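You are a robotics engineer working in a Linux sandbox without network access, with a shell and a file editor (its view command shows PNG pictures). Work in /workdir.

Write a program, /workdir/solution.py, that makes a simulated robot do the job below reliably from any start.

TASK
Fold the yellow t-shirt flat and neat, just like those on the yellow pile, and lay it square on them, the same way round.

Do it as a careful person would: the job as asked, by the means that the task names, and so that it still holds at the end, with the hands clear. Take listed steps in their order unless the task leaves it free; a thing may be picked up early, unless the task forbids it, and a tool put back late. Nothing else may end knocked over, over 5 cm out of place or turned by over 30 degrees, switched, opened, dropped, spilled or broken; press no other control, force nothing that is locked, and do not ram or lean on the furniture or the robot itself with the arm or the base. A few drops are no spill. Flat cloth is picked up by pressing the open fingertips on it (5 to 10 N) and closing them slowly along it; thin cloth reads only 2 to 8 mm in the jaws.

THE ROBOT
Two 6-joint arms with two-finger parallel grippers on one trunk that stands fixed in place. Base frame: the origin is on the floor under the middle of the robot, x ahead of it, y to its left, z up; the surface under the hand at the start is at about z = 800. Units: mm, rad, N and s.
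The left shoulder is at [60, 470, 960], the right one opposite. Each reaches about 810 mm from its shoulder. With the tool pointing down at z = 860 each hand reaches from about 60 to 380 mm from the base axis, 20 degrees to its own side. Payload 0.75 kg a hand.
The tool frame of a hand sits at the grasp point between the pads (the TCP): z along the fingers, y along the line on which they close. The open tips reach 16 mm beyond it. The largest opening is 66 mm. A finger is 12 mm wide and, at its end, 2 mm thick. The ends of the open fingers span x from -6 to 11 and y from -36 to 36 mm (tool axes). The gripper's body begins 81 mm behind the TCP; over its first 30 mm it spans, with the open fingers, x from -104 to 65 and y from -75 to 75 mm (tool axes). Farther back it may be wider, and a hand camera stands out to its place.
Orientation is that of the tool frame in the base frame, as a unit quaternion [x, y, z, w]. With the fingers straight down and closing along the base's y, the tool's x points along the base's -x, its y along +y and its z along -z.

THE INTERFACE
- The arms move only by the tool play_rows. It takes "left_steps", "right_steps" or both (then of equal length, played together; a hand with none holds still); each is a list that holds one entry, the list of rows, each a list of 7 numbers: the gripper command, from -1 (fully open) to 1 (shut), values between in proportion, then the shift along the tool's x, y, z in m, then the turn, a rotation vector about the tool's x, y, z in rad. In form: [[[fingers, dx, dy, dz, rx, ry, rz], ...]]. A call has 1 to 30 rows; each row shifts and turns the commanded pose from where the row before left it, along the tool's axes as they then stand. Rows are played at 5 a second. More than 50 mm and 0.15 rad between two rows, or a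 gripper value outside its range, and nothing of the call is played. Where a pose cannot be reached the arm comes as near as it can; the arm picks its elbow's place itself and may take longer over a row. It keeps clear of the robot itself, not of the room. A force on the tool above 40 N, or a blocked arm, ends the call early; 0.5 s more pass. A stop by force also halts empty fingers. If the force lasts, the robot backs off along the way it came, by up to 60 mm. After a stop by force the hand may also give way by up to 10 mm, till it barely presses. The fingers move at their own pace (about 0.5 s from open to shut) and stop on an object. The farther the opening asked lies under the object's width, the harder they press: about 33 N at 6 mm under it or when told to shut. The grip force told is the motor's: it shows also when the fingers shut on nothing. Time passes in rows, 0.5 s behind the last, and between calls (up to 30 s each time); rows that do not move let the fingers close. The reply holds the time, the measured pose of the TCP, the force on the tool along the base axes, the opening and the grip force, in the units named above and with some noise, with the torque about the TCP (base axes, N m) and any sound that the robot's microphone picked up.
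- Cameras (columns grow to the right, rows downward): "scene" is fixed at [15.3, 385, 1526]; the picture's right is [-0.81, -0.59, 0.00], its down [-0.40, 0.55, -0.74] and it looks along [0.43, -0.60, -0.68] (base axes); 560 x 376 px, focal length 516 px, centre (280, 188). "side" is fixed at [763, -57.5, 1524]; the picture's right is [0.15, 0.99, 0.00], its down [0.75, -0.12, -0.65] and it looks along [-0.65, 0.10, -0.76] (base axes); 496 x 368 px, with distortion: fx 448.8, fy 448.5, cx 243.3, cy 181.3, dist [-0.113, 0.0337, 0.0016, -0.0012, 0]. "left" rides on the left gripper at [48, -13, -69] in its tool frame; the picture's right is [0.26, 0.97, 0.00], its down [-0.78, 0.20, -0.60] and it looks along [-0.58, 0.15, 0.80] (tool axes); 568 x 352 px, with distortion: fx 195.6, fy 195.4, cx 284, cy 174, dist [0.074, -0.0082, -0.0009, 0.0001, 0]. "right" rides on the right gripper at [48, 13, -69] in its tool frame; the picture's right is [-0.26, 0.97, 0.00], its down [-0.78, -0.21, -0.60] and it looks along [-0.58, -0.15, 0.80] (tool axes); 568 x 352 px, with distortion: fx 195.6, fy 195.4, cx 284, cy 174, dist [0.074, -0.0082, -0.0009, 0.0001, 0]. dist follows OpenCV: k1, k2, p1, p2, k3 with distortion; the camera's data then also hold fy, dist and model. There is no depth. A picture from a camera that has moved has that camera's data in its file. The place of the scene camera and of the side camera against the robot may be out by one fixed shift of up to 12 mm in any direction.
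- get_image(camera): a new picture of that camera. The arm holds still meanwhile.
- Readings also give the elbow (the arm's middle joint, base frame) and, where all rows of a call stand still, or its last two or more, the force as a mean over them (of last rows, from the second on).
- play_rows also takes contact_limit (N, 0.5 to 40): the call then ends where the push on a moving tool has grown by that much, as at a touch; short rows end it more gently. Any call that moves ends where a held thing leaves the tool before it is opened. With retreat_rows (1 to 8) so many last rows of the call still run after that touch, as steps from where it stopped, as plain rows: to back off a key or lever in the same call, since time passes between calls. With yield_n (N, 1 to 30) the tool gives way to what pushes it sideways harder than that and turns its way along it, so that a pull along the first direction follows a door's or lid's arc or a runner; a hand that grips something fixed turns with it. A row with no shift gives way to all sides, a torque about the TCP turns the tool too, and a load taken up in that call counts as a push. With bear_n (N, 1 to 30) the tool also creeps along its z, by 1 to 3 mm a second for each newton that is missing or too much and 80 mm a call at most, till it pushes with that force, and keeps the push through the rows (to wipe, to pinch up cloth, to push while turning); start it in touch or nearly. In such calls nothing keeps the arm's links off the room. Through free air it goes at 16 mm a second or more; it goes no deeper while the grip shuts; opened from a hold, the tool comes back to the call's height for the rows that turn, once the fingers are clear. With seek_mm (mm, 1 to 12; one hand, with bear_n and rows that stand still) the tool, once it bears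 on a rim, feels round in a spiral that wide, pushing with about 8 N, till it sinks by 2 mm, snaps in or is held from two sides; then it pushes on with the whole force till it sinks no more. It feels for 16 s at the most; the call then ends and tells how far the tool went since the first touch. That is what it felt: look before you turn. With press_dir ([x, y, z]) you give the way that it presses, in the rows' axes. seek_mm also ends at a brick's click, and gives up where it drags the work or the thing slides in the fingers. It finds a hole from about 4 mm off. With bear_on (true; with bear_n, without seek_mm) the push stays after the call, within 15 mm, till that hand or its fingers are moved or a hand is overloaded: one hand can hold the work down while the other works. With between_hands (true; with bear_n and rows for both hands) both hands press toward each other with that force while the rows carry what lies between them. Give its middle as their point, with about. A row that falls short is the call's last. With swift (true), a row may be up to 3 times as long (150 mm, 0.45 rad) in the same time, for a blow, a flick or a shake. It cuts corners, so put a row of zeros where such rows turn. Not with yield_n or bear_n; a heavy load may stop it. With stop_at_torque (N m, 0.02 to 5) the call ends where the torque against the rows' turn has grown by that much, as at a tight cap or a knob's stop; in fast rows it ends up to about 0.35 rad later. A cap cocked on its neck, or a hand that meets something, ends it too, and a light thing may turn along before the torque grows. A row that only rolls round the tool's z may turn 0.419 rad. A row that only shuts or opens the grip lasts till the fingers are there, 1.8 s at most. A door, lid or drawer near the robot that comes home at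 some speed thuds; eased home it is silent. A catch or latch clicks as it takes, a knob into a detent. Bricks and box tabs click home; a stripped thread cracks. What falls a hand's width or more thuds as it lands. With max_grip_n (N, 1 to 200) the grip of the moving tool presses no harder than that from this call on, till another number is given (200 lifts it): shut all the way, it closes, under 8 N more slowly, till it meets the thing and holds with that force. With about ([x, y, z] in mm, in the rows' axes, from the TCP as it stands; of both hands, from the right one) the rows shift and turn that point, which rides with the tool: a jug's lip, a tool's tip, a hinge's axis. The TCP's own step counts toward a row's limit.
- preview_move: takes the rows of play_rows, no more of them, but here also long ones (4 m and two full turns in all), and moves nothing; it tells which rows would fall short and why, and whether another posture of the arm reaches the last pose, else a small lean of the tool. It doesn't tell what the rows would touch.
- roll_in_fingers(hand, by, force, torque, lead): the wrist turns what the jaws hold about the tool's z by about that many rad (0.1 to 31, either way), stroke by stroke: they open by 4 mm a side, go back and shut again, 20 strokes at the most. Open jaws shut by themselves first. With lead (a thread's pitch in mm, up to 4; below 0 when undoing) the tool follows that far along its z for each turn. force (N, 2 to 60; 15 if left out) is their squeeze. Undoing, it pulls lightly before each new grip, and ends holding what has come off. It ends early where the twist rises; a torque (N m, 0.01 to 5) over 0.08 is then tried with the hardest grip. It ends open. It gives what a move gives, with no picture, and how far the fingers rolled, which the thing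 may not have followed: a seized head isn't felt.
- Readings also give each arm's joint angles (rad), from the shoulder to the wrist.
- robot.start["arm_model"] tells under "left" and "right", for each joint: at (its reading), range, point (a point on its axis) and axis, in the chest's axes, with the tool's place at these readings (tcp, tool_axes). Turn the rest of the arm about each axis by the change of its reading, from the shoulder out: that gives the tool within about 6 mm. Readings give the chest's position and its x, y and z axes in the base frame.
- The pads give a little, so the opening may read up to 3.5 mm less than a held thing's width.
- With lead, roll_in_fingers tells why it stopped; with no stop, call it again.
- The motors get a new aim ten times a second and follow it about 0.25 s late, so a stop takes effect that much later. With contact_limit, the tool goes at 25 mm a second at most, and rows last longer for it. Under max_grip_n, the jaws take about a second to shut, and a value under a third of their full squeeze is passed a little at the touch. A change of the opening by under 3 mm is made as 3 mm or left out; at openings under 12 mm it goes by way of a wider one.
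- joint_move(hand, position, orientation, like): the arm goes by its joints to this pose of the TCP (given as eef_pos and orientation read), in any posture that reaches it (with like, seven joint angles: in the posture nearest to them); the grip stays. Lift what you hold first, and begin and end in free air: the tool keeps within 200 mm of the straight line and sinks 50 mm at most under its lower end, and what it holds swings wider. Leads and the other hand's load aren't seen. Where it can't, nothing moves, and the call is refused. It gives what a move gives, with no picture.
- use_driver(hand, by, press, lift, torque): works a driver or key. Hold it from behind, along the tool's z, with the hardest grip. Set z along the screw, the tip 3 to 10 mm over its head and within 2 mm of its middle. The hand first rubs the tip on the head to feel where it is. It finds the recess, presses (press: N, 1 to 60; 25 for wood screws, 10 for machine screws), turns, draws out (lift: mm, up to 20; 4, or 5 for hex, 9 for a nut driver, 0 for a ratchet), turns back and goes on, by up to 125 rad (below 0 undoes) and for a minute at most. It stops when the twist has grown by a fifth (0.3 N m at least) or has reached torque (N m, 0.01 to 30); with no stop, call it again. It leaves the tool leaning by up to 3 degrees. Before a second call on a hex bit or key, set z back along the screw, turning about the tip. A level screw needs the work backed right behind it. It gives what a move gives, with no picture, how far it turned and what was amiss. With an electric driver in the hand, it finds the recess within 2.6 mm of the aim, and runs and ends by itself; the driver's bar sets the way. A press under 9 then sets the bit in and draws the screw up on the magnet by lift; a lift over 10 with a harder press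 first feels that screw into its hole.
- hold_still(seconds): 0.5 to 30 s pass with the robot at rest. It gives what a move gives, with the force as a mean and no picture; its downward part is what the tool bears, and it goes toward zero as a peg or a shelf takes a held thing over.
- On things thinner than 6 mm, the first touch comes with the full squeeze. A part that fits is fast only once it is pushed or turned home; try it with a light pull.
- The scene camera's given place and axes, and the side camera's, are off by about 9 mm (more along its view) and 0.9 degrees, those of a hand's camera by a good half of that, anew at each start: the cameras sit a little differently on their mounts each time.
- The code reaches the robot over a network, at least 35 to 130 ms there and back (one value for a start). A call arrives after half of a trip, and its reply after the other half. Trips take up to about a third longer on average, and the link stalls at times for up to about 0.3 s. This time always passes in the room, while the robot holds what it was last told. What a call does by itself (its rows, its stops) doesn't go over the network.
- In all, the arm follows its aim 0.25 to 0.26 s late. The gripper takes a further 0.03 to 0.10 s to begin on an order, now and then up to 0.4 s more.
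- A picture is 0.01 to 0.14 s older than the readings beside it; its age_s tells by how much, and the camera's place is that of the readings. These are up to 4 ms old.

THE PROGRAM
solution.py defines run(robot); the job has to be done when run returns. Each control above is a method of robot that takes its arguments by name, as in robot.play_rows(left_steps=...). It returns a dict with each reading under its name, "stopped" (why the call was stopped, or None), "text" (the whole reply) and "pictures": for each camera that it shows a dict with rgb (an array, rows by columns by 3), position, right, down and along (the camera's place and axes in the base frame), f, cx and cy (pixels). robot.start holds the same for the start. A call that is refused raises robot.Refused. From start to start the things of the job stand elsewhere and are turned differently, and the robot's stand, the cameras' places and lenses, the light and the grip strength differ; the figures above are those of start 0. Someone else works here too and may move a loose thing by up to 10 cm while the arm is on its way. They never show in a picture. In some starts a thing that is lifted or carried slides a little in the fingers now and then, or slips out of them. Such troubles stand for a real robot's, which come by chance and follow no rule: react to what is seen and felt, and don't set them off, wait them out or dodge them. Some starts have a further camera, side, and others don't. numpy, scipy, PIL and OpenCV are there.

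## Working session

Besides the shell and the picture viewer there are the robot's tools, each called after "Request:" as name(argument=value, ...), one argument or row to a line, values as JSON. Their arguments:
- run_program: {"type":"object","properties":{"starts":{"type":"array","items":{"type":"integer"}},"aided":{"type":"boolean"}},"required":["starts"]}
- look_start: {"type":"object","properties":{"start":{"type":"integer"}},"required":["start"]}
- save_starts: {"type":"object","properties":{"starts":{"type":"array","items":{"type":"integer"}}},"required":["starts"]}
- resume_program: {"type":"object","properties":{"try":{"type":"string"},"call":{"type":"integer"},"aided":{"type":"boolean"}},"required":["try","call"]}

Start 0 reads:
time_s: 0.0
left_eef_pos: [317.1, 159.0, 1041.6]
left_orientation: [0.0, 1.0, 0.005, -0.003]
left_wrist_force: [-0.6, 0.2, 0.3]
left_torque: [0.0, -0.01, 0.02]
left_opening: 66.1
left_grasp_force: 0.1
left_joint angles: [0.881, 0.159, 0.0, 1.431, -0.002, 1.566, 0.88]
left_elbow: [127.8, 387.9, 1247.0]
right_eef_pos: [260.0, -127.4, 1074.3]
right_orientation: [-0.001, 1.0, -0.005, -0.002]
right_wrist_force: [0.3, -0.1, 0.2]
right_torque: [-0.02, -0.01, 0.02]
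right_opening: 66.1
right_grasp_force: 0.0
right_joint angles: [1.042, 0.136, 0.0, 1.353, 0.0, 1.663, 1.04]
right_elbow: [109.9, -384.2, 1249.0]
chest position: [-0.0, -0.2, 960.1]
chest axes: [[1.0, 0.0, 0.0], [0.0, 1.0, 0.0], [0.0, 0.0, 1.0]]
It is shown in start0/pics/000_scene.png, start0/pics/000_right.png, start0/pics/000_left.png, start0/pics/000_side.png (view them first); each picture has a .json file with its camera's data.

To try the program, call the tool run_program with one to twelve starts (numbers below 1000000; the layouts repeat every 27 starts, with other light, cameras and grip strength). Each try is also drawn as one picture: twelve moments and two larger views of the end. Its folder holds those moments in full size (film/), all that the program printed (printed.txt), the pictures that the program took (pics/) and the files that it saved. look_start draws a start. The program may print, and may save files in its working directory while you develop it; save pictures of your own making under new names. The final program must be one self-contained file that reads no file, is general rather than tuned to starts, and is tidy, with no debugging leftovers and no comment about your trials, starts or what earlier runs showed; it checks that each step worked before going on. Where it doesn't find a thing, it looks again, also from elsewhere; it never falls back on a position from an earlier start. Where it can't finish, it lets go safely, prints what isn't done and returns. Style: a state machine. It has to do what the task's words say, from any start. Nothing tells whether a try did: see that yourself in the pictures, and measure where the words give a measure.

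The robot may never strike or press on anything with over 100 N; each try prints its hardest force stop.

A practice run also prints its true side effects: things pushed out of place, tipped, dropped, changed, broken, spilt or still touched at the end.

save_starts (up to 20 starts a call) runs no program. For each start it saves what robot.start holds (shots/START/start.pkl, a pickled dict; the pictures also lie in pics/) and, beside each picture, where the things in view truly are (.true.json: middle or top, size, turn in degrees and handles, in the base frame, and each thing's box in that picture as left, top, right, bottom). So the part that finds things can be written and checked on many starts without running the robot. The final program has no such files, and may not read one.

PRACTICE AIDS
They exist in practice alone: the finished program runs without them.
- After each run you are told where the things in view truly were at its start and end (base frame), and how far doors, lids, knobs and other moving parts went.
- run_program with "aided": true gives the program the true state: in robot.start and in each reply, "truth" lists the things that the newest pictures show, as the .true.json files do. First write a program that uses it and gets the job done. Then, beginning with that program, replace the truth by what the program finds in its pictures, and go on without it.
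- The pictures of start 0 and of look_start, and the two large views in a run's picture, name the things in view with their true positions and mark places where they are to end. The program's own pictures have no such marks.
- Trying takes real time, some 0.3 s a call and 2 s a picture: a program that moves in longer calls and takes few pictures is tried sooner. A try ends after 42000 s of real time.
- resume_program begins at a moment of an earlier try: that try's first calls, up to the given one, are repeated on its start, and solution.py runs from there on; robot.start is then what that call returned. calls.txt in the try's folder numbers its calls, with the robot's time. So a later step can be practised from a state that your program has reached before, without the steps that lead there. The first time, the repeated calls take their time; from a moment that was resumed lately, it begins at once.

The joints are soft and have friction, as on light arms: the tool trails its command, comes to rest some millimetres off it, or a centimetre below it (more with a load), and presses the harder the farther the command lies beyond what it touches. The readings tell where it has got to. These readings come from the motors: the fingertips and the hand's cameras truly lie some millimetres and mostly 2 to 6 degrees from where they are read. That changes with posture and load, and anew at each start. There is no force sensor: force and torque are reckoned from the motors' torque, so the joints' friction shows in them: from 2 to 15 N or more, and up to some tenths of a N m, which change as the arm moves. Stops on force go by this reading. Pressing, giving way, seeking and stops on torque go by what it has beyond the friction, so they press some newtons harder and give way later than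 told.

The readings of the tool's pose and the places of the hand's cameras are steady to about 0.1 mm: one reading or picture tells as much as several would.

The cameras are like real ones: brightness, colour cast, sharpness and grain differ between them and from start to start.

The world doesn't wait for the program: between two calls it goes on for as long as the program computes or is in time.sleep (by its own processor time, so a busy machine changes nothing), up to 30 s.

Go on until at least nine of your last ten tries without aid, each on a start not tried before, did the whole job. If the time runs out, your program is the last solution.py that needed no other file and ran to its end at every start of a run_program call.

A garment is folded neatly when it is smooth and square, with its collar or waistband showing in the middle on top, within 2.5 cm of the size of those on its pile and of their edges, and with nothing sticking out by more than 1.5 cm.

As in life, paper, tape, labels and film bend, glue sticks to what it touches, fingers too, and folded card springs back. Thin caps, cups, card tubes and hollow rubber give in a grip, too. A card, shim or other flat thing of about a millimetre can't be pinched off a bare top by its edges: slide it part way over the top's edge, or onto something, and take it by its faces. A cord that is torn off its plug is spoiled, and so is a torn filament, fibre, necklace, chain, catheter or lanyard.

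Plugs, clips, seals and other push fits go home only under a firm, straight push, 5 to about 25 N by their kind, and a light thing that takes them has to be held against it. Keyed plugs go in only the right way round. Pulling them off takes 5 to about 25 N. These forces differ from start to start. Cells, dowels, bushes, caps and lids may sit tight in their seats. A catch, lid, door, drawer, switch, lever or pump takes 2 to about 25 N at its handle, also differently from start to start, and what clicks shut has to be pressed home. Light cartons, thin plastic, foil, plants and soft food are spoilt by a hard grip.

```bash
cd /workdir; ls -laR . | head -50; cat start0/pics/*.json; nproc; free -g; python3 -c "import numpy, scipy, cv2, PIL; print(numpy.__version__, scipy.__version__, cv2.__version__)"; pip list 2>/dev/null
```

```text
.:
total 16
drwxr-xr-x  4 agent agent 4096 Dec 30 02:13 .
drwxr-xr-x 22 root  root  4096 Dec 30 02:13 ..
drwxr-xr-x  2 agent agent 4096 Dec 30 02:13 pics
drwxr-xr-x  3 agent agent 4096 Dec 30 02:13 start0

./pics:
total 8
drwxr-xr-x 2 agent agent 4096 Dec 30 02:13 .
drwxr-xr-x 4 agent agent 4096 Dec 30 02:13 ..

./start0:
total 12
drwxr-xr-x 3 agent agent 4096 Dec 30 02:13 .
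drwxr-xr-x 4 agent agent 4096 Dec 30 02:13 ..
drwxr-xr-x 2 agent agent 4096 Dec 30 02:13 pics

./start0/pics:
total 1192
drwxr-xr-x 2 agent agent   4096 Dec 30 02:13 .
drwxr-xr-x 3 agent agent   4096 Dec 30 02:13 ..
-rw-r--r-- 1 agent agent    274 Jan  1  1970 000_left.json
-rw-r--r-- 1 agent agent 275747 Jan  1  1970 000_left.png
-rw-r--r-- 1 agent agent    275 Jan  1  1970 000_right.json
-rw-r--r-- 1 agent agent 239877 Jan  1  1970 000_right.png
-rw-r--r-- 1 agent agent    196 Jan  1  1970 000_scene.json
-rw-r--r-- 1 agent agent 396514 Jan  1  1970 000_scene.png
-rw-r--r-- 1 agent agent    273 Jan  1  1970 000_side.json
-rw-r--r-- 1 agent agent 276380 Jan  1  1970 000_side.png
{"position": [269.4, 145.0, 1111.3], "right": [-0.2551, 0.9668, 0.0115], "down": [0.7797, 0.1986, 0.5937], "along": [0.5717, 0.1604, -0.8046], "f": 195.6, "cx": 284.0, "cy": 174.0, "fy": 195.4, "dist": [0.074, -0.0082, -0.0009, 0.0001, 0], "model": "radial", "age_s": 0.023}{"position": [212.0, -114.7, 1143.2], "right": [0.254, 0.9672, -0.0096], "down": [0.7778, -0.1983, 0.5964], "along": [0.5749, -0.159, -0.8027], "f": 195.6, "cx": 284.0, "cy": 174.0, "fy": 195.4, "dist": [0.074, -0.0082, -0.0009, 0.0001, 0], "model": "radial", "age_s": 0.023}{"position": [15.3, 385.0, 1526.0], "right": [-0.8077, -0.5896, 0.0], "down": [-0.3983, 0.5456, -0.7373], "along": [0.4348, -0.5955, -0.6755], "f": 516.5, "cx": 280.0, "cy": 188.0, "age_s": 0.021}{"position": [763.0, -57.5, 1524.0], "right": [0.1536, 0.9881, 0.0], "down": [0.7473, -0.1161, -0.6543], "along": [-0.6465, 0.1005, -0.7563], "f": 448.8, "cx": 243.3, "cy": 181.3, "fy": 448.5, "dist": [-0.113, 0.0337, 0.0016, -0.0012, 0], "model": "radial", "age_s": 0.029}2
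               total        used        free      shared  buff/cache   available
Mem:               3           0           3           0           0           3
Swap:              0           0           0
2.3.5 1.16.1 4.12.0
```

View /workdir/start0/pics/000_scene.png

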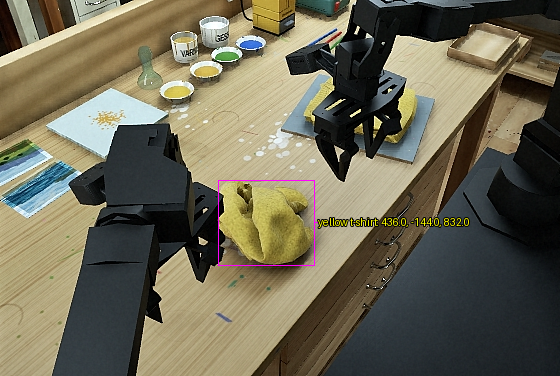

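View /workdir/start0/pics/000_side.png

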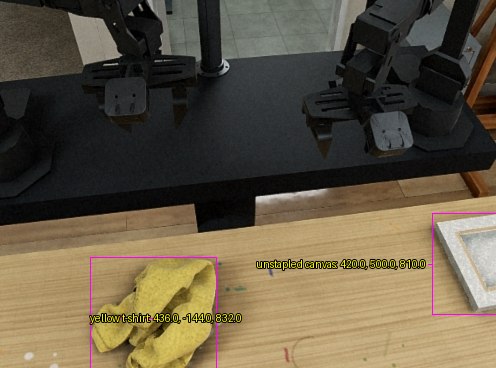

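View /workdir/start0/pics/000_left.png

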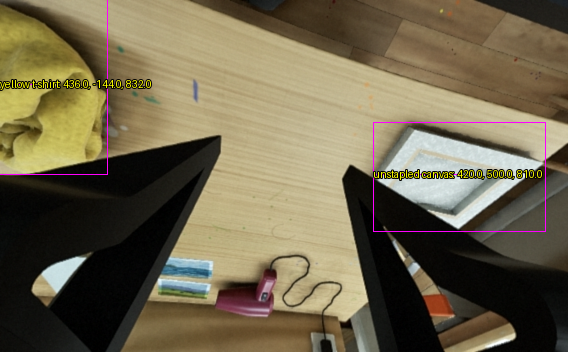

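View /workdir/start0/pics/000_right.png

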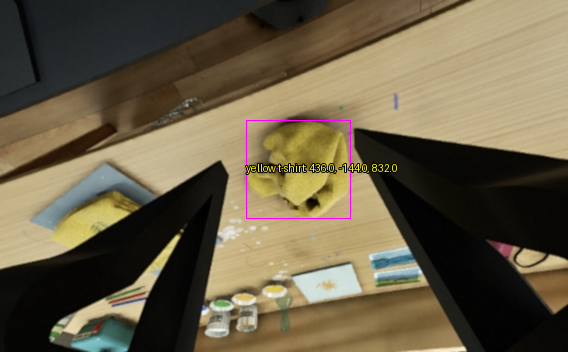

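Request:
save_starts(
  starts=[0,1,2,3,4,5,6,7,8,9,10,11,12,13,14,15,16,17,18,19],
)

```text
shots/0: start.pkl, pics/000_scene.true.json, pics/000_right.true.json, pics/000_left.true.json, pics/000_side.true.json
shots/1: start.pkl, pics/000_scene.true.json, pics/000_right.true.json, pics/000_left.true.json, pics/000_side.true.json
shots/2: start.pkl, pics/000_scene.true.json, pics/000_right.true.json, pics/000_left.true.json, pics/000_side.true.json
shots/3: start.pkl, pics/000_scene.true.json, pics/000_right.true.json, pics/000_left.true.json, pics/000_side.true.json
shots/4: start.pkl, pics/000_scene.true.json, pics/000_right.true.json, pics/000_left.true.json, pics/000_side.true.json
shots/5: start.pkl, pics/000_scene.true.json, pics/000_right.true.json, pics/000_left.true.json, pics/000_side.true.json
shots/6: start.pkl, pics/000_scene.true.json, pics/000_right.true.json, pics/000_left.true.json, pics/000_side.true.json
shots/7: start.pkl, pics/000_scene.true.json, pics/000_right.true.json, pics/000_left.true.json, pics/000_side.true.json
shots/8: start.pkl, pics/000_scene.true.json, pics/000_right.true.json, pics/000_left.true.json, pics/000_side.true.json
shots/9: start.pkl, pics/000_scene.true.json, pics/000_right.true.json, pics/000_left.true.json, pics/000_side.true.json
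shots/10: start.pkl, pics/000_scene.true.json, pics/000_right.true.json, pics/000_left.true.json, pics/000_side.true.json
shots/11: start.pkl, pics/000_scene.true.json, pics/000_right.true.json, pics/000_left.true.json, pics/000_side.true.json
shots/12: start.pkl, pics/000_scene.true.json, pics/000_right.true.json, pics/000_left.true.json, pics/000_side.true.json
shots/13: start.pkl, pics/000_scene.true.json, pics/000_right.true.json, pics/000_left.true.json, pics/000_side.true.json
shots/14: start.pkl, pics/000_scene.true.json, pics/000_right.true.json, pics/000_left.true.json, pics/000_side.true.json
shots/15: start.pkl, pics/000_scene.true.json, pics/000_right.true.json, pics/000_left.true.json, pics/000_side.true.json
shots/16: start.pkl, pics/000_scene.true.json, pics/000_right.true.json, pics/000_left.true.json, pics/000_side.true.json
shots/17: start.pkl, pics/000_scene.true.json, pics/000_right.true.json, pics/000_left.true.json, pics/000_side.true.json
shots/18: start.pkl, pics/000_scene.true.json, pics/000_right.true.json, pics/000_left.true.json, pics/000_side.true.json
shots/19: start.pkl, pics/000_scene.true.json, pics/000_right.true.json, pics/000_left.true.json, pics/000_side.true.json
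```

Request:
look_start(
  start=1,
)

```text
time_s: 0.0
left_eef_pos: [336.6, 249.3, 1084.4]
left_orientation: [0.0, 1.0, 0.003, -0.004]
left_wrist_force: [-1.0, -0.6, 0.4]
left_torque: [-0.01, 0.0, -0.01]
left_opening: 66.1
left_grasp_force: 0.1
left_joint angles: [0.674, -0.01, 0.0, 1.501, 0.0, 1.658, 0.674]
left_elbow: [103.9, 434.8, 1260.9]
right_eef_pos: [285.3, -53.3, 1073.3]
right_orientation: [-0.002, 1.0, -0.005, -0.003]
right_wrist_force: [-0.1, -0.4, -0.4]
right_torque: [0.0, 0.02, 0.01]
right_opening: 66.1
right_grasp_force: 0.1
right_joint angles: [1.075, 0.45, 0.0, 0.888, 0.003, 1.815, 1.072]
right_elbow: [148.0, -307.9, 1203.8]
chest position: [0.1, -0.0, 959.9]
chest axes: [[1.0, 0.0, 0.0], [0.0, 1.0, 0.0], [0.0, 0.0, 1.0]]
pictures: runs/002_start1/pics/000_scene.png, runs/002_start1/pics/000_right.png, runs/002_start1/pics/000_left.png, runs/002_start1/pics/000_side.png
```

```bash
cd /workdir; ls shots/0 shots/0/pics runs/*; for i in 0 1 2 3; do cat shots/$i/pics/000_scene.true.json; echo; done; python3 -c "
import pickle
d=pickle.load(open('shots/0/start.pkl','rb'))
for k,v in d.items():
    if k=='pictures':
        for c,p in v.items(): print(c,{a:(b if a!='rgb' else b.shape) for a,b in p.items()})
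    else: print(k,v)
"
```

```text
runs/002_start1:
pics

shots/0:
pics
start.pkl

shots/0/pics:
000_left.json
000_left.png
000_left.true.json
000_right.json
000_right.png
000_right.true.json
000_scene.json
000_scene.png
000_scene.true.json
000_side.json
000_side.png
000_side.true.json
{"time_s": 0.0, "things": [{"name": "yellow t-shirt", "centre": [436.0, -144.0, 832.0], "corners": [[337.0, -118.0, 820.0], [447.0, -269.0, 805.0], [558.0, -163.0, 810.0], [390.0, -56.0, 844.0]], "top_z": 892.0, "own_corners": [[414.0, -87.0, 801.0], [462.0, -137.0, 801.0], [427.0, -250.0, 804.0], [400.0, -172.0, 801.0]], "lies_open": 0.18, "neck": [403.0, -159.0, 859.0], "box": [218, 180, 314, 265]}, {"name": "unstapled canvas", "centre": [420.0, 500.0, 810.0], "size": [240.0, 180.0, 20.0], "yaw": 90.0, "tilt": 180, "foot_top_z": [800.0, 820.0]}]}
{"time_s": 0.0, "things": [{"name": "yellow t-shirt", "centre": [471.0, 54.0, 832.0], "corners": [[369.0, 65.0, 820.0], [501.0, -68.0, 805.0], [595.0, 53.0, 810.0], [413.0, 134.0, 844.0]], "top_z": 892.0, "own_corners": [[442.0, 107.0, 801.0], [496.0, 64.0, 801.0], [479.0, -53.0, 804.0], [440.0, 21.0, 801.0]], "lies_open": 0.18, "neck": [441.0, 34.0, 859.0], "box": [204, 263, 355, 376]}]}
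{"time_s": 0.0, "things": [{"name": "yellow t-shirt", "centre": [487.0, -161.0, 832.0], "corners": [[395.0, -115.0, 820.0], [472.0, -285.0, 805.0], [602.0, -205.0, 810.0], [461.0, -65.0, 843.0]], "top_z": 892.0, "own_corners": [[478.0, -101.0, 801.0], [514.0, -160.0, 801.0], [456.0, -263.0, 804.0], [446.0, -181.0, 801.0]], "lies_open": 0.18, "neck": [452.0, -169.0, 859.0], "box": [96, 282, 251, 376]}]}
{"time_s": 0.0, "things": [{"name": "yellow t-shirt", "centre": [624.0, -256.0, 832.0], "corners": [[528.0, -219.0, 820.0], [622.0, -381.0, 805.0], [743.0, -288.0, 810.0], [588.0, -163.0, 844.0]], "top_z": 892.0, "own_corners": [[609.0, -197.0, 801.0], [651.0, -252.0, 801.0], [604.0, -361.0, 804.0], [586.0, -280.0, 801.0]], "lies_open": 0.18, "neck": [590.0, -267.0, 859.0], "box": [297, 279, 446, 376]}, {"name": "unstapled canvas", "centre": [520.0, 400.0, 810.0], "size": [240.0, 180.0, 20.0], "yaw": 90.0, "tilt": 180, "foot_top_z": [800.0, 820.0], "box": [384, 106, 489, 174]}]}
stopped None
text time_s: 0.0
left_eef_pos: [317.1, 159.0, 1041.6]
left_orientation: [0.0, 1.0, 0.005, -0.003]
left_wrist_force: [-0.6, 0.2, 0.3]
left_torque: [0.0, -0.01, 0.02]
left_opening: 66.1
left_grasp_force: 0.1
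left_joint angles: [0.881, 0.159, 0.0, 1.431, -0.002, 1.566, 0.88]
left_elbow: [127.8, 387.9, 1247.0]
right_eef_pos: [260.0, -127.4, 1074.3]
right_orientation: [-0.001, 1.0, -0.005, -0.002]
right_wrist_force: [0.3, -0.1, 0.2]
right_torque: [-0.02, -0.01, 0.02]
right_opening: 66.1
right_grasp_force: 0.0
right_joint angles: [1.042, 0.136, 0.0, 1.353, 0.0, 1.663, 1.04]
right_elbow: [109.9, -384.2, 1249.0]
chest position: [-0.0, -0.2, 960.1]
chest axes: [[1.0, 0.0, 0.0], [0.0, 1.0, 0.0], [0.0, 0.0, 1.0]]
time_s 0.0
left_eef_pos [317.1, 159.0, 1041.6]
left_orientation [0.0, 1.0, 0.005, -0.003]
left_wrist_force [-0.6, 0.2, 0.3]
left_torque [0.0, -0.01, 0.02]
left_opening 66.1
left_grasp_force 0.1
left_joint angles [0.881, 0.159, 0.0, 1.431, -0.002, 1.566, 0.88]
left_elbow [127.8, 387.9, 1247.0]
right_eef_pos [260.0, -127.4, 1074.3]
right_orientation [-0.001, 1.0, -0.005, -0.002]
right_wrist_force [0.3, -0.1, 0.2]
right_torque [-0.02, -0.01, 0.02]
right_opening 66.1
right_grasp_force 0.0
right_joint angles [1.042, 0.136, 0.0, 1.353, 0.0, 1.663, 1.04]
right_elbow [109.9, -384.2, 1249.0]
chest position [-0.0, -0.2, 960.1]
chest axes [[1.0, 0.0, 0.0], [0.0, 1.0, 0.0], [0.0, 0.0, 1.0]]
scene {'position': array([  15.3,  385. , 1526. ]), 'right': array([-0.8077, -0.5896,  0.    ]), 'down': array([-0.3983,  0.5456, -0.7373]), 'along': array([ 0.4348, -0.5955, -0.6755]), 'f': 516.5, 'cx': 280.0, 'cy': 188.0, 'age_s': 0.021, 'rgb': (376, 560, 3)}
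right {'position': array([ 212. , -114.7, 1143.2]), 'right': array([ 0.254 ,  0.9672, -0.0096]), 'down': array([ 0.7778, -0.1983,  0.5964]), 'along': array([ 0.5749, -0.159 , -0.8027]), 'f': 195.6, 'cx': 284.0, 'cy': 174.0, 'fy': 195.4, 'dist': array([ 0.074 , -0.0082, -0.0009,  0.0001,  0.    ]), 'model': 'radial', 'age_s': 0.023, 'rgb': (352, 568, 3)}
left {'position': array([ 269.4,  145. , 1111.3]), 'right': array([-0.2551,  0.9668,  0.0115]), 'down': array([0.7797, 0.1986, 0.5937]), 'along': array([ 0.5717,  0.1604, -0.8046]), 'f': 195.6, 'cx': 284.0, 'cy': 174.0, 'fy': 195.4, 'dist': array([ 0.074 , -0.0082, -0.0009,  0.0001,  0.    ]), 'model': 'radial', 'age_s': 0.023, 'rgb': (352, 568, 3)}
side {'position': array([ 763. ,  -57.5, 1524. ]), 'right': array([0.1536, 0.9881, 0.    ]), 'down': array([ 0.7473, -0.1161, -0.6543]), 'along': array([-0.6465,  0.1005, -0.7563]), 'f': 448.8, 'cx': 243.3, 'cy': 181.3, 'fy': 448.5, 'dist': array([-0.113 ,  0.0337,  0.0016, -0.0012,  0.    ]), 'model': 'radial', 'age_s': 0.029, 'rgb': (368, 496, 3)}
arm_model {'left': {'at': [0.88087, 0.15882, 0.0, 1.4303, -0.00105, 1.56591, 0.87947], 'range': [[-3.05433, 3.05433], [-1.81514, 1.22173], [0.0, 0.0], [0.03491, 3.10669], [-3.05433, 3.05433], [-1.8326, 2.19911], [-3.05433, 3.05433]], 'point': [[60.0, 470.0, -48.0], [60.0, 470.0, 0.0], [60.0, 470.0, 0.0], [127.6, 388.0, 286.8], [254.9, 233.8, 283.1], [318.6, 156.7, 281.3], [317.7, 157.9, 176.5]], 'axis': [[0.0, 0.0, -1.0], [0.7713, 0.6365, 0.0], [0.0, 0.0, 0.0], [0.7713, 0.6365, 0.0], [-0.6364, 0.7711, 0.0184], [0.7713, 0.6365, 0.0011], [0.0079, -0.0112, 0.9999]], 'slides': [False, False, False, False, False, False, False], 'tcp': [317.1, 158.9, 81.5], 'tool_axes': [[-1.0, 0.0005, 0.0071], [0.0006, 0.9999, 0.0112], [-0.0071, 0.0112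, -0.9999]]}, 'right': {'at': [1.04249, 0.13544, 0.0, 1.3528, -0.0007, 1.66243, 1.03952], 'range': [[-3.05433, 3.05433], [-1.81514, 1.22173], [0.0, 0.0], [0.03491, 3.10669], [-3.05433, 3.05433], [-1.8326, 2.19911], [-3.05433, 3.05433]], 'point': [[60.0, -470.0, -48.1], [60.0, -470.0, 0.0], [60.0, -470.0, 0.0], [110.2, -384.0, 289.2], [210.6, -211.9, 305.7], [260.9, -125.8, 313.9], [260.4, -126.7, 209.2]], 'axis': [[0.0, 0.0, 1.0], [-0.8637, 0.504, 0.0], [0.0, 0.0, 0.0], [-0.8637, 0.504, 0.0], [0.5023, 0.8607, 0.0825], [-0.8637, 0.5041, -0.0006], [-0.0041, -0.0082, -1.0]], 'slides': [False, False, False, False, False, False, False], 'tcp': [260.1, -127.5, 114.2], 'tool_axes': [[-1.0, -0.0022, 0.0033], [-0.0022, 1.0, -0.0082], [-0.0033, -0.0082, -1.0]]}}
```

Request:
save_starts(
  starts=[20,21,22,23,24,25,26,27,28,29],
)

```text
shots/20: start.pkl, pics/000_scene.true.json, pics/000_right.true.json, pics/000_left.true.json, pics/000_side.true.json
shots/21: start.pkl, pics/000_scene.true.json, pics/000_right.true.json, pics/000_left.true.json, pics/000_side.true.json
shots/22: start.pkl, pics/000_scene.true.json, pics/000_right.true.json, pics/000_left.true.json, pics/000_side.true.json
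shots/23: start.pkl, pics/000_scene.true.json, pics/000_right.true.json, pics/000_left.true.json, pics/000_side.true.json
shots/24: start.pkl, pics/000_scene.true.json, pics/000_right.true.json, pics/000_left.true.json, pics/000_side.true.json
shots/25: start.pkl, pics/000_scene.true.json, pics/000_right.true.json, pics/000_left.true.json, pics/000_side.true.json
shots/26: start.pkl, pics/000_scene.true.json, pics/000_right.true.json, pics/000_left.true.json, pics/000_side.true.json
shots/27: start.pkl, pics/000_scene.true.json, pics/000_right.true.json, pics/000_left.true.json, pics/000_side.true.json
shots/28: start.pkl, pics/000_scene.true.json, pics/000_right.true.json, pics/000_left.true.json, pics/000_side.true.json
shots/29: start.pkl, pics/000_scene.true.json, pics/000_right.true.json, pics/000_left.true.json, pics/000_side.true.json
```

```bash
cd /workdir; mkdir -p tools view; cat > tools/sheet.py <<'E'
import pickle, json, numpy as np, cv2, glob
tiles=[]
for i in range(30):
    d=pickle.load(open(f'shots/{i}/start.pkl','rb'))
    names={}
    for f in glob.glob(f'shots/{i}/pics/*.true.json'):
        for t in json.load(open(f))['things']: names[t['name']]=t
    t=names.get('yellow t-shirt',{})
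    p=d['pictures']
    print(i, list(p), t.get('centre'), t.get('lies_open'), t.get('top_z'), [ (n,names[n].get('centre')) for n in names if n!='yellow t-shirt'], 'scene',p['scene']['position'],p['scene']['rgb'].shape, round(p['scene']['f']), p['left']['rgb'].shape, p['left']['f'], p['side']['position'] if 'side' in p else None, d['chest position'], d['arm_model']['left']['point'][1])
    im=cv2.resize(p['scene']['rgb'],(560,376)).copy()
    cv2.putText(im,str(i),(5,25),0,0.9,(255,0,0),2)
    tiles.append(im)
for k in range(0,30,9):
    T=tiles[k:k+9]
    while len(T)<9: T.append(np.zeros_like(tiles[0]))
    cv2.imwrite(f'view/scene{k}.png',np.vstack([np.hstack(T[r*3:r*3+3]) for r in range(3)])[...,::-1])
E
python3 tools/sheet.py
```

```text
0 ['scene', 'right', 'left', 'side'] [436.0, -144.0, 832.0] 0.18 892.0 [('unstapled canvas', [420.0, 500.0, 810.0])] scene [  15.3  385.  1526. ] (376, 560, 3) 516 (352, 568, 3) 195.6 [ 763.   -57.5 1524. ] [-0.0, -0.2, 960.1] [60.0, 470.0, 0.0]
1 ['scene', 'right', 'left', 'side'] [471.0, 54.0, 832.0] 0.18 892.0 [] scene [ 833.9  -63.  1394.7] (376, 560, 3) 493 (352, 568, 3) 195.6 [-100.8  448.9 1397.8] [0.1, -0.0, 959.9] [60.0, 470.0, 0.0]
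2 ['scene', 'right', 'left', 'side'] [487.0, -161.0, 832.0] 0.18 892.0 [] scene [ 836.1  -20.7 1490.3] (376, 560, 3) 497 (352, 568, 3) 195.6 [ 318.2  486.9 1493.4] [-0.0, -0.2, 959.9] [60.0, 470.0, 0.0]
3 ['scene', 'right', 'left', 'side'] [624.0, -256.0, 832.0] 0.18 892.0 [('unstapled canvas', [520.0, 400.0, 810.0])] scene [ 742.8 -652.2 1359.5] (376, 560, 3) 470 (352, 568, 3) 195.6 [1080.7  -26.5 1360.6] [-0.1, 0.1, 960.0] [60.0, 470.0, 0.0]
4 ['scene', 'right', 'left', 'side'] [487.0, -83.0, 832.0] 0.18 892.0 [('folded yellow t-shirt', [493.0, -562.0, 819.0]), ('shirt board', [491.0, -567.0, 804.0])] scene [ 855.8 -120.3 1410.1] (376, 560, 3) 473 (352, 568, 3) 195.6 [ 695.2 -544.7 1816.9] [-0.1, 0.0, 960.1] [60.0, 470.0, 0.0]
5 ['scene', 'right', 'left', 'side'] [454.0, -85.0, 832.0] 0.18 892.0 [] scene [1145.4 -274.5 1523.1] (376, 560, 3) 516 (352, 568, 3) 195.6 [ 559.3  297.5 1559.3] [0.0, 0.1, 960.0] [60.0, 470.0, 0.0]
6 ['scene', 'right', 'left', 'side'] [474.0, -53.0, 832.0] 0.18 892.0 [] scene [ 849.7  356.7 1354. ] (376, 560, 3) 516 (352, 568, 3) 195.6 [1054.6 -152.  1714. ] [-0.0, 0.0, 960.0] [60.0, 470.0, 0.0]
7 ['scene', 'right', 'left', 'side'] [483.0, -59.0, 832.0] 0.18 892.0 [('unstapled canvas', [420.0, 500.0, 810.0])] scene [ 631.8  266.2 1545.5] (376, 560, 3) 516 (352, 568, 3) 195.6 [   4.2 -266.2 1543.2] [0.0, 0.1, 959.9] [60.0, 470.0, 0.0]
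8 ['scene', 'right', 'left', 'side'] [458.0, -162.0, 832.0] 0.18 892.0 [('unstapled canvas', [420.0, 500.0, 810.0])] scene [-111.  -315.5 1483.6] (376, 560, 3) 516 (352, 568, 3) 195.6 [ 895.2  130.6 1367.7] [0.1, 0.1, 960.0] [60.0, 470.0, 0.0]
9 ['scene', 'right', 'left', 'side'] [521.0, -68.0, 832.0] 0.18 892.0 [] scene [1176.2  111.9 1595.9] (376, 560, 3) 516 (352, 568, 3) 195.6 [1032.4 -523.6 1595.9] [0.0, 0.0, 959.8] [60.0, 470.0, 0.0]
10 ['scene', 'right', 'left', 'side'] [487.0, -157.0, 832.0] 0.18 892.0 [('unstapled canvas', [470.0, 450.0, 810.0])] scene [ 8.759e+02 -7.000e-01  1.411e+03] (376, 560, 3) 516 (352, 568, 3) 195.6 [ 494.9  484.6 1344.4] [-0.2, 0.0, 959.9] [60.0, 470.0, 0.0]
11 ['scene', 'right', 'left', 'side'] [498.0, -142.0, 832.0] 0.18 892.0 [('folded yellow t-shirt', [479.0, -621.0, 819.0]), ('shirt board', [480.0, -619.0, 804.0]), ('unstapled canvas', [420.0, 450.0, 810.0])] scene [ 758.  -430.7 1407.2] (376, 560, 3) 482 (352, 568, 3) 195.6 [ 692.5  371.5 1334.2] [-0.1, -0.0, 960.0] [60.0, 470.0, 0.0]
12 ['scene', 'right', 'left', 'side'] [510.0, -56.0, 832.0] 0.18 892.0 [('unstapled canvas', [470.0, 600.0, 810.0])] scene [ 832.9 -402.9 1807. ] (376, 560, 3) 516 (352, 568, 3) 195.6 [ 933.6  318.2 1350.5] [-0.0, 0.1, 960.1] [60.0, 470.0, 0.0]
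13 ['scene', 'right', 'left', 'side'] [481.0, -196.0, 832.0] 0.18 892.0 [] scene [ 595.  -487.6 1520.5] (376, 560, 3) 493 (352, 568, 3) 195.6 [  -6.2 -424.6 1522.3] [-0.1, -0.1, 960.1] [60.0, 470.0, 0.0]
14 ['scene', 'right', 'left', 'side'] [519.0, -148.0, 832.0] 0.18 892.0 [('unstapled canvas', [420.0, 500.0, 810.0])] scene [1225.9  125.9 1585.5] (376, 560, 3) 516 (352, 568, 3) 195.6 [ 822.3 -365.4 1395.1] [-0.1, -0.2, 959.9] [60.0, 470.0, 0.0]
15 ['scene', 'right', 'left', 'side'] [493.0, -157.0, 832.0] 0.18 892.0 [] scene [1093.9  143.6 1710.8] (376, 560, 3) 516 (352, 568, 3) 195.6 [ 624.7 -456.  1476.4] [-0.0, 0.2, 960.0] [60.0, 470.0, 0.0]
16 ['scene', 'right', 'left', 'side'] [481.0, -172.0, 832.0] 0.18 892.0 [] scene [ 828.5 -256.2 1439.1] (376, 560, 3) 462 (352, 568, 3) 195.6 [1370.4 -496.7 1898.4] [-0.1, -0.0, 959.9] [60.0, 470.0, 0.0]
17 ['scene', 'right', 'left', 'side'] [467.0, -202.0, 832.0] 0.18 892.0 [('folded yellow t-shirt', [479.0, -608.0, 840.0])] scene [ 760.  -362.8 1452.9] (376, 560, 3) 459 (352, 568, 3) 195.6 [-103.3 -398.3 1455.3] [-0.1, -0.1, 960.0] [60.0, 470.0, 0.0]
18 ['scene', 'right', 'left', 'side'] [557.0, -201.0, 832.0] 0.18 892.0 [] scene [ 785.4 -478.5 1418.5] (376, 560, 3) 452 (352, 568, 3) 195.6 [ 787.2   98.4 1568.8] [-0.0, 0.0, 960.0] [60.0, 470.0, 0.0]
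19 ['scene', 'right', 'left', 'side'] [493.0, -216.0, 832.0] 0.18 892.0 [('unstapled canvas', [470.0, 450.0, 810.0])] scene [ 771.1 -119.3 1565.3] (376, 560, 3) 516 (352, 568, 3) 195.6 [ -51.5 -374.5 1486. ] [0.1, 0.1, 960.0] [60.0, 470.0, 0.0]
20 ['scene', 'right', 'left', 'side'] [449.0, -95.0, 832.0] 0.18 892.0 [] scene [1186.6   -2.6 1531.7] (376, 560, 3) 516 (352, 568, 3) 195.6 [ 589.8 -286.6 1548.5] [0.1, 0.0, 959.9] [60.0, 470.0, 0.0]
21 ['scene', 'right', 'left', 'side'] [437.0, -98.0, 832.0] 0.18 892.0 [] scene [ 714.1  -76.6 1529.9] (376, 560, 3) 495 (352, 568, 3) 195.6 [ 389.4  516.4 1426.5] [0.0, 0.1, 960.1] [60.0, 470.0, 0.0]
22 ['scene', 'right', 'left', 'side'] [476.0, -219.0, 832.0] 0.18 892.0 [] scene [ 884.7 -144.7 1415.9] (376, 560, 3) 495 (352, 568, 3) 195.6 [ -13.5 -345.1 1564.2] [0.1, -0.0, 959.9] [60.0, 470.0, 0.0]
23 ['scene', 'right', 'left', 'side'] [458.0, -274.0, 832.0] 0.18 892.0 [('unstapled canvas', [420.0, 400.0, 810.0])] scene [ 843.1 -206.4 1473.6] (376, 560, 3) 500 (352, 568, 3) 195.6 [ 657.4  412.2 1357.3] [-0.2, -0.2, 960.0] [60.0, 470.0, 0.0]
24 ['scene', 'right', 'left', 'side'] [481.0, -132.0, 832.0] 0.18 892.0 [] scene [ 855.2 -147.  1421.5] (376, 560, 3) 475 (352, 568, 3) 195.6 [ 764.5 -723.8 1637.1] [-0.0, -0.2, 960.0] [60.0, 470.0, 0.0]
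25 ['scene', 'right', 'left', 'side'] [472.0, -147.0, 832.0] 0.18 892.0 [] scene [ 821.5  -77.5 1482.1] (376, 560, 3) 486 (352, 568, 3) 195.6 [ 595.2  481.4 1407. ] [-0.1, 0.1, 959.9] [60.0, 470.0, 0.0]
26 ['scene', 'right', 'left', 'side'] [510.0, -24.0, 832.0] 0.18 892.0 [] scene [ 842.5  220.7 1413.9] (376, 560, 3) 497 (352, 568, 3) 195.6 [1125.4 -326.1 1571. ] [0.0, -0.0, 960.0] [60.0, 470.0, 0.0]
27 ['scene', 'right', 'left', 'side'] [436.0, -144.0, 832.0] 0.18 892.0 [('unstapled canvas', [420.0, 500.0, 810.0])] scene [ 603.   510.8 1344.2] (376, 560, 3) 516 (352, 568, 3) 195.6 [ 893.3  -92.1 1342.6] [-0.0, -0.1, 960.0] [60.0, 470.0, 0.0]
28 ['scene', 'right', 'left', 'side'] [471.0, 54.0, 832.0] 0.18 892.0 [] scene [ 783.9  327.6 1415.1] (376, 560, 3) 513 (352, 568, 3) 195.6 [ 552.7 -381.6 1415.2] [-0.1, -0.0, 959.9] [60.0, 470.0, 0.0]
29 ['scene', 'right', 'left', 'side'] [487.0, -161.0, 832.0] 0.18 892.0 [('unstapled canvas', [420.0, 500.0, 810.0])] scene [ -88.8 -321.1 1496.4] (376, 560, 3) 516 (352, 568, 3) 195.6 [ 814.2   76.8 1494.5] [-0.1, -0.1, 960.1] [60.0, 470.0, 0.0]
```

View /workdir/view/scene0.png

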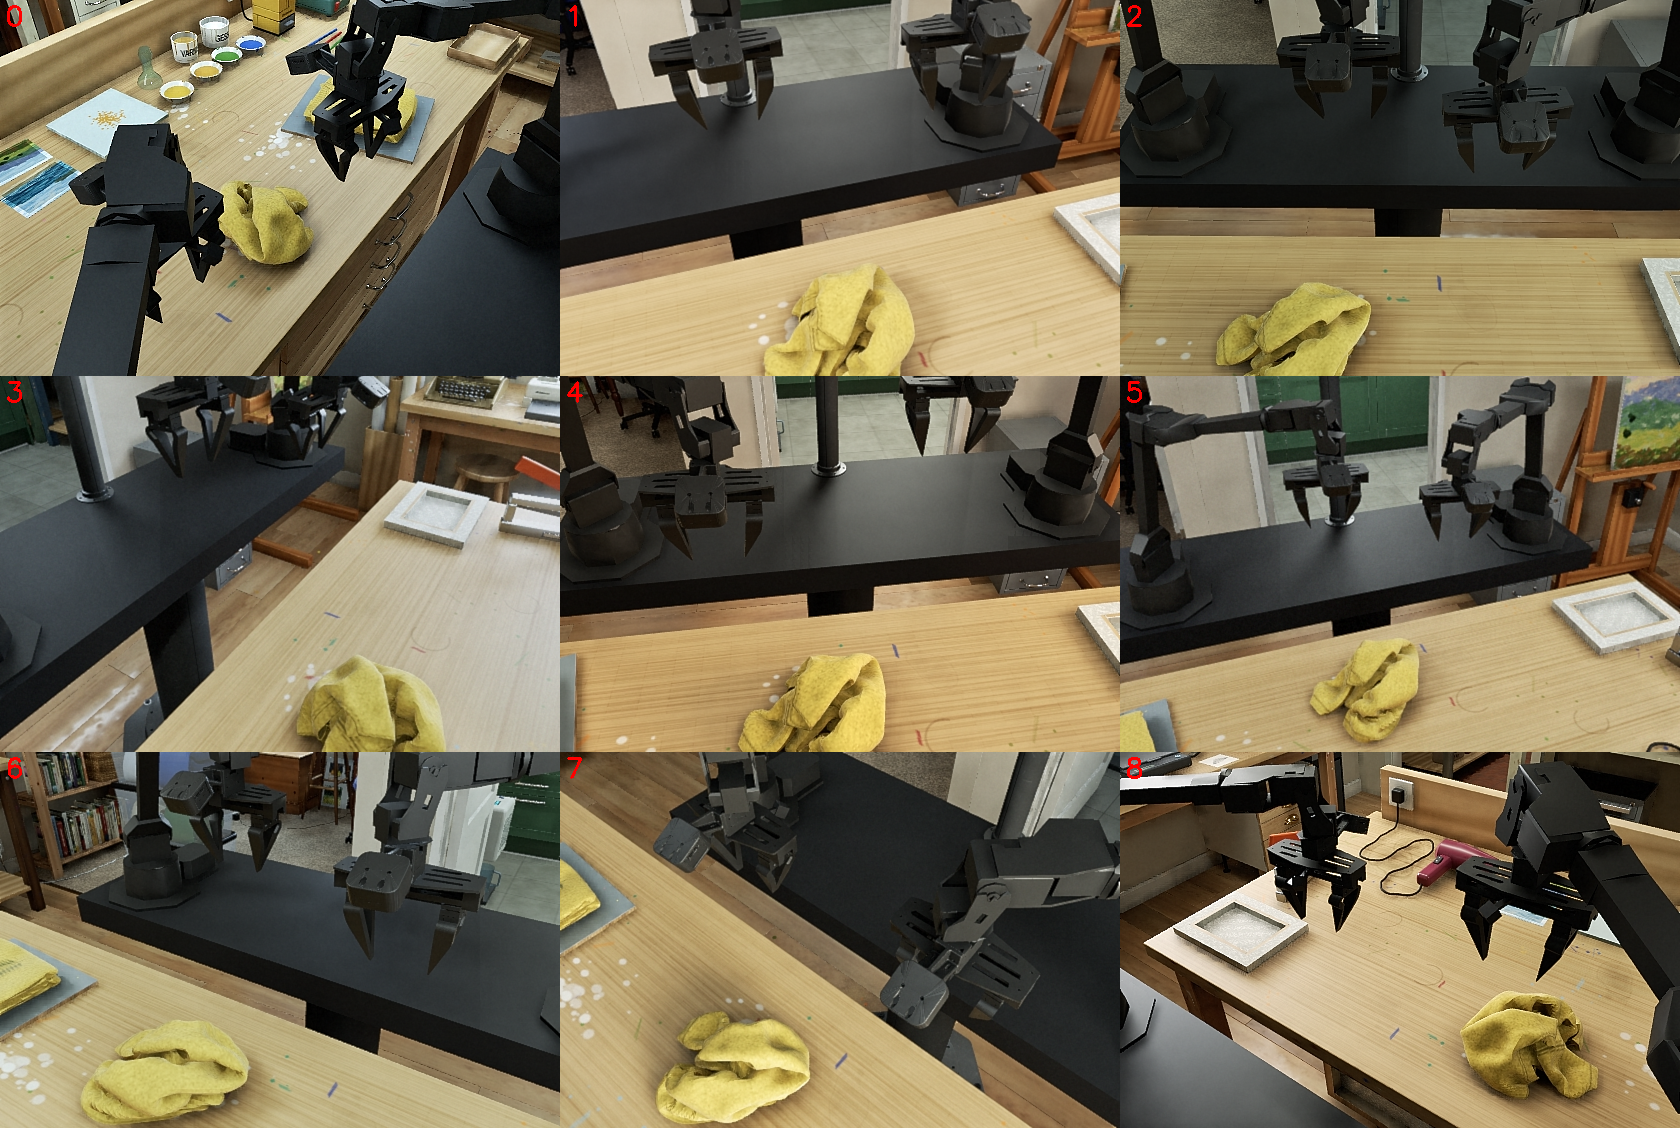

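```bash
cd /workdir; cat > tools/truths.py <<'E'
import json, glob, numpy as np
for i in range(30):
    names={}
    for f in glob.glob(f'shots/{i}/pics/*.true.json'):
        for t in json.load(open(f))['things']: names[(t['name'],tuple(t['centre']))]=t
    for k,t in names.items():
        if k[0]=='yellow t-shirt':
            c=np.array(t['centre']); oc=np.array(t['own_corners'])-c
            print(i,'shirt',c,'ang',round(np.degrees(np.arctan2(oc[2,1],oc[2,0]))), np.linalg.norm(oc[:,:2],axis=1).round())
        elif 'canvas' not in k[0]: print(i,t)
E
python3 tools/truths.py; cat > tools/sheet2.py <<'E'
import pickle, json, numpy as np, cv2, glob
for cam in ('side','right'):
  tiles=[]
  for i in range(12):
    d=pickle.load(open(f'shots/{i}/start.pkl','rb'))
    im=cv2.resize(d['pictures'][cam]['rgb'],(500,340)).copy()
    cv2.putText(im,str(i),(5,25),0,0.9,(255,0,0),2)
    tiles.append(im)
  cv2.imwrite(f'view/{cam}.png',np.vstack([np.hstack(tiles[r*4:r*4+4]) for r in range(3)])[...,::-1])
E
python3 tools/sheet2.py
```

```text
0 shirt [ 436. -144.  832.] ang -95 [ 61.  27. 106.  46.]
1 shirt [471.  54. 832.] ang -86 [ 60.  27. 107.  45.]
2 shirt [ 487. -161.  832.] ang -107 [ 61.  27. 107.  46.]
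3 shirt [ 624. -256.  832.] ang -101 [ 61.  27. 107.  45.]
4 shirt [487. -83. 832.] ang -93 [ 61.  27. 107.  45.]
4 {'name': 'folded yellow t-shirt', 'centre': [490.0, -560.0, 840.0], 'size': [215.0, 244.0, 21.0], 'yaw': -74.0, 'tilt': 0, 'foot_top_z': [830.0, 850.0]}
4 {'name': 'folded yellow t-shirt', 'centre': [493.0, -562.0, 819.0], 'size': [215.0, 244.0, 21.0], 'yaw': -76.0, 'tilt': 0, 'foot_top_z': [807.0, 831.0]}
4 {'name': 'shirt board', 'centre': [491.0, -567.0, 804.0], 'size': [270.0, 310.0, 9.0], 'yaw': -75.0, 'tilt': 0, 'foot_top_z': [800.0, 809.0]}
5 shirt [454. -85. 832.] ang -104 [ 61.  27. 106.  46.]
6 shirt [474. -53. 832.] ang -119 [ 61.  27. 106.  45.]
7 shirt [483. -59. 832.] ang -106 [ 61.  27. 107.  46.]
8 shirt [ 458. -162.  832.] ang -104 [ 61.  27. 106.  46.]
9 shirt [521. -68. 832.] ang -88 [ 61.  27. 106.  45.]
10 shirt [ 487. -157.  832.] ang -111 [ 60.  27. 107.  46.]
11 shirt [ 498. -142.  832.] ang -72 [ 61.  26. 108.  46.]
11 {'name': 'folded yellow t-shirt', 'centre': [483.0, -613.0, 840.0], 'size': [215.0, 244.0, 21.0], 'yaw': -107.0, 'tilt': 0, 'foot_top_z': [830.0, 850.0]}
11 {'name': 'folded yellow t-shirt', 'centre': [479.0, -621.0, 819.0], 'size': [215.0, 244.0, 21.0], 'yaw': -110.0, 'tilt': 0, 'foot_top_z': [807.0, 831.0]}
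11 {'name': 'shirt board', 'centre': [480.0, -619.0, 804.0], 'size': [270.0, 310.0, 9.0], 'yaw': -108.0, 'tilt': 0, 'foot_top_z': [800.0, 809.0]}
12 shirt [510. -56. 832.] ang -89 [ 60.  27. 107.  45.]
13 shirt [ 481. -196.  832.] ang -116 [ 61.  27. 106.  45.]
14 shirt [ 519. -148.  832.] ang -89 [ 61.  28. 107.  46.]
15 shirt [ 493. -157.  832.] ang -95 [ 61.  27. 107.  46.]
16 shirt [ 481. -172.  832.] ang -88 [ 61.  27. 106.  45.]
17 shirt [ 467. -202.  832.] ang -108 [ 62.  27. 106.  45.]
17 {'name': 'folded yellow t-shirt', 'centre': [479.0, -608.0, 840.0], 'size': [215.0, 244.0, 21.0], 'yaw': -81.0, 'tilt': 0, 'foot_top_z': [830.0, 850.0]}
18 shirt [ 557. -201.  832.] ang -72 [ 61.  27. 106.  46.]
19 shirt [ 493. -216.  832.] ang -107 [ 61.  27. 107.  46.]
20 shirt [449. -95. 832.] ang -120 [ 61.  26. 107.  45.]
21 shirt [437. -98. 832.] ang -98 [ 61.  27. 107.  46.]
22 shirt [ 476. -219.  832.] ang -103 [ 61.  26. 107.  46.]
23 shirt [ 458. -274.  832.] ang -111 [ 60.  27. 107.  45.]
24 shirt [ 481. -132.  832.] ang -98 [ 61.  27. 106.  45.]
25 shirt [ 472. -147.  832.] ang -85 [ 61.  26. 107.  46.]
26 shirt [510. -24. 832.] ang -99 [ 60.  27. 107.  45.]
27 shirt [ 436. -144.  832.] ang -95 [ 61.  27. 106.  46.]
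28 shirt [471.  54. 832.] ang -86 [ 60.  27. 106.  45.]
29 shirt [ 487. -161.  832.] ang -106 [ 61.  27. 106.  46.]
```

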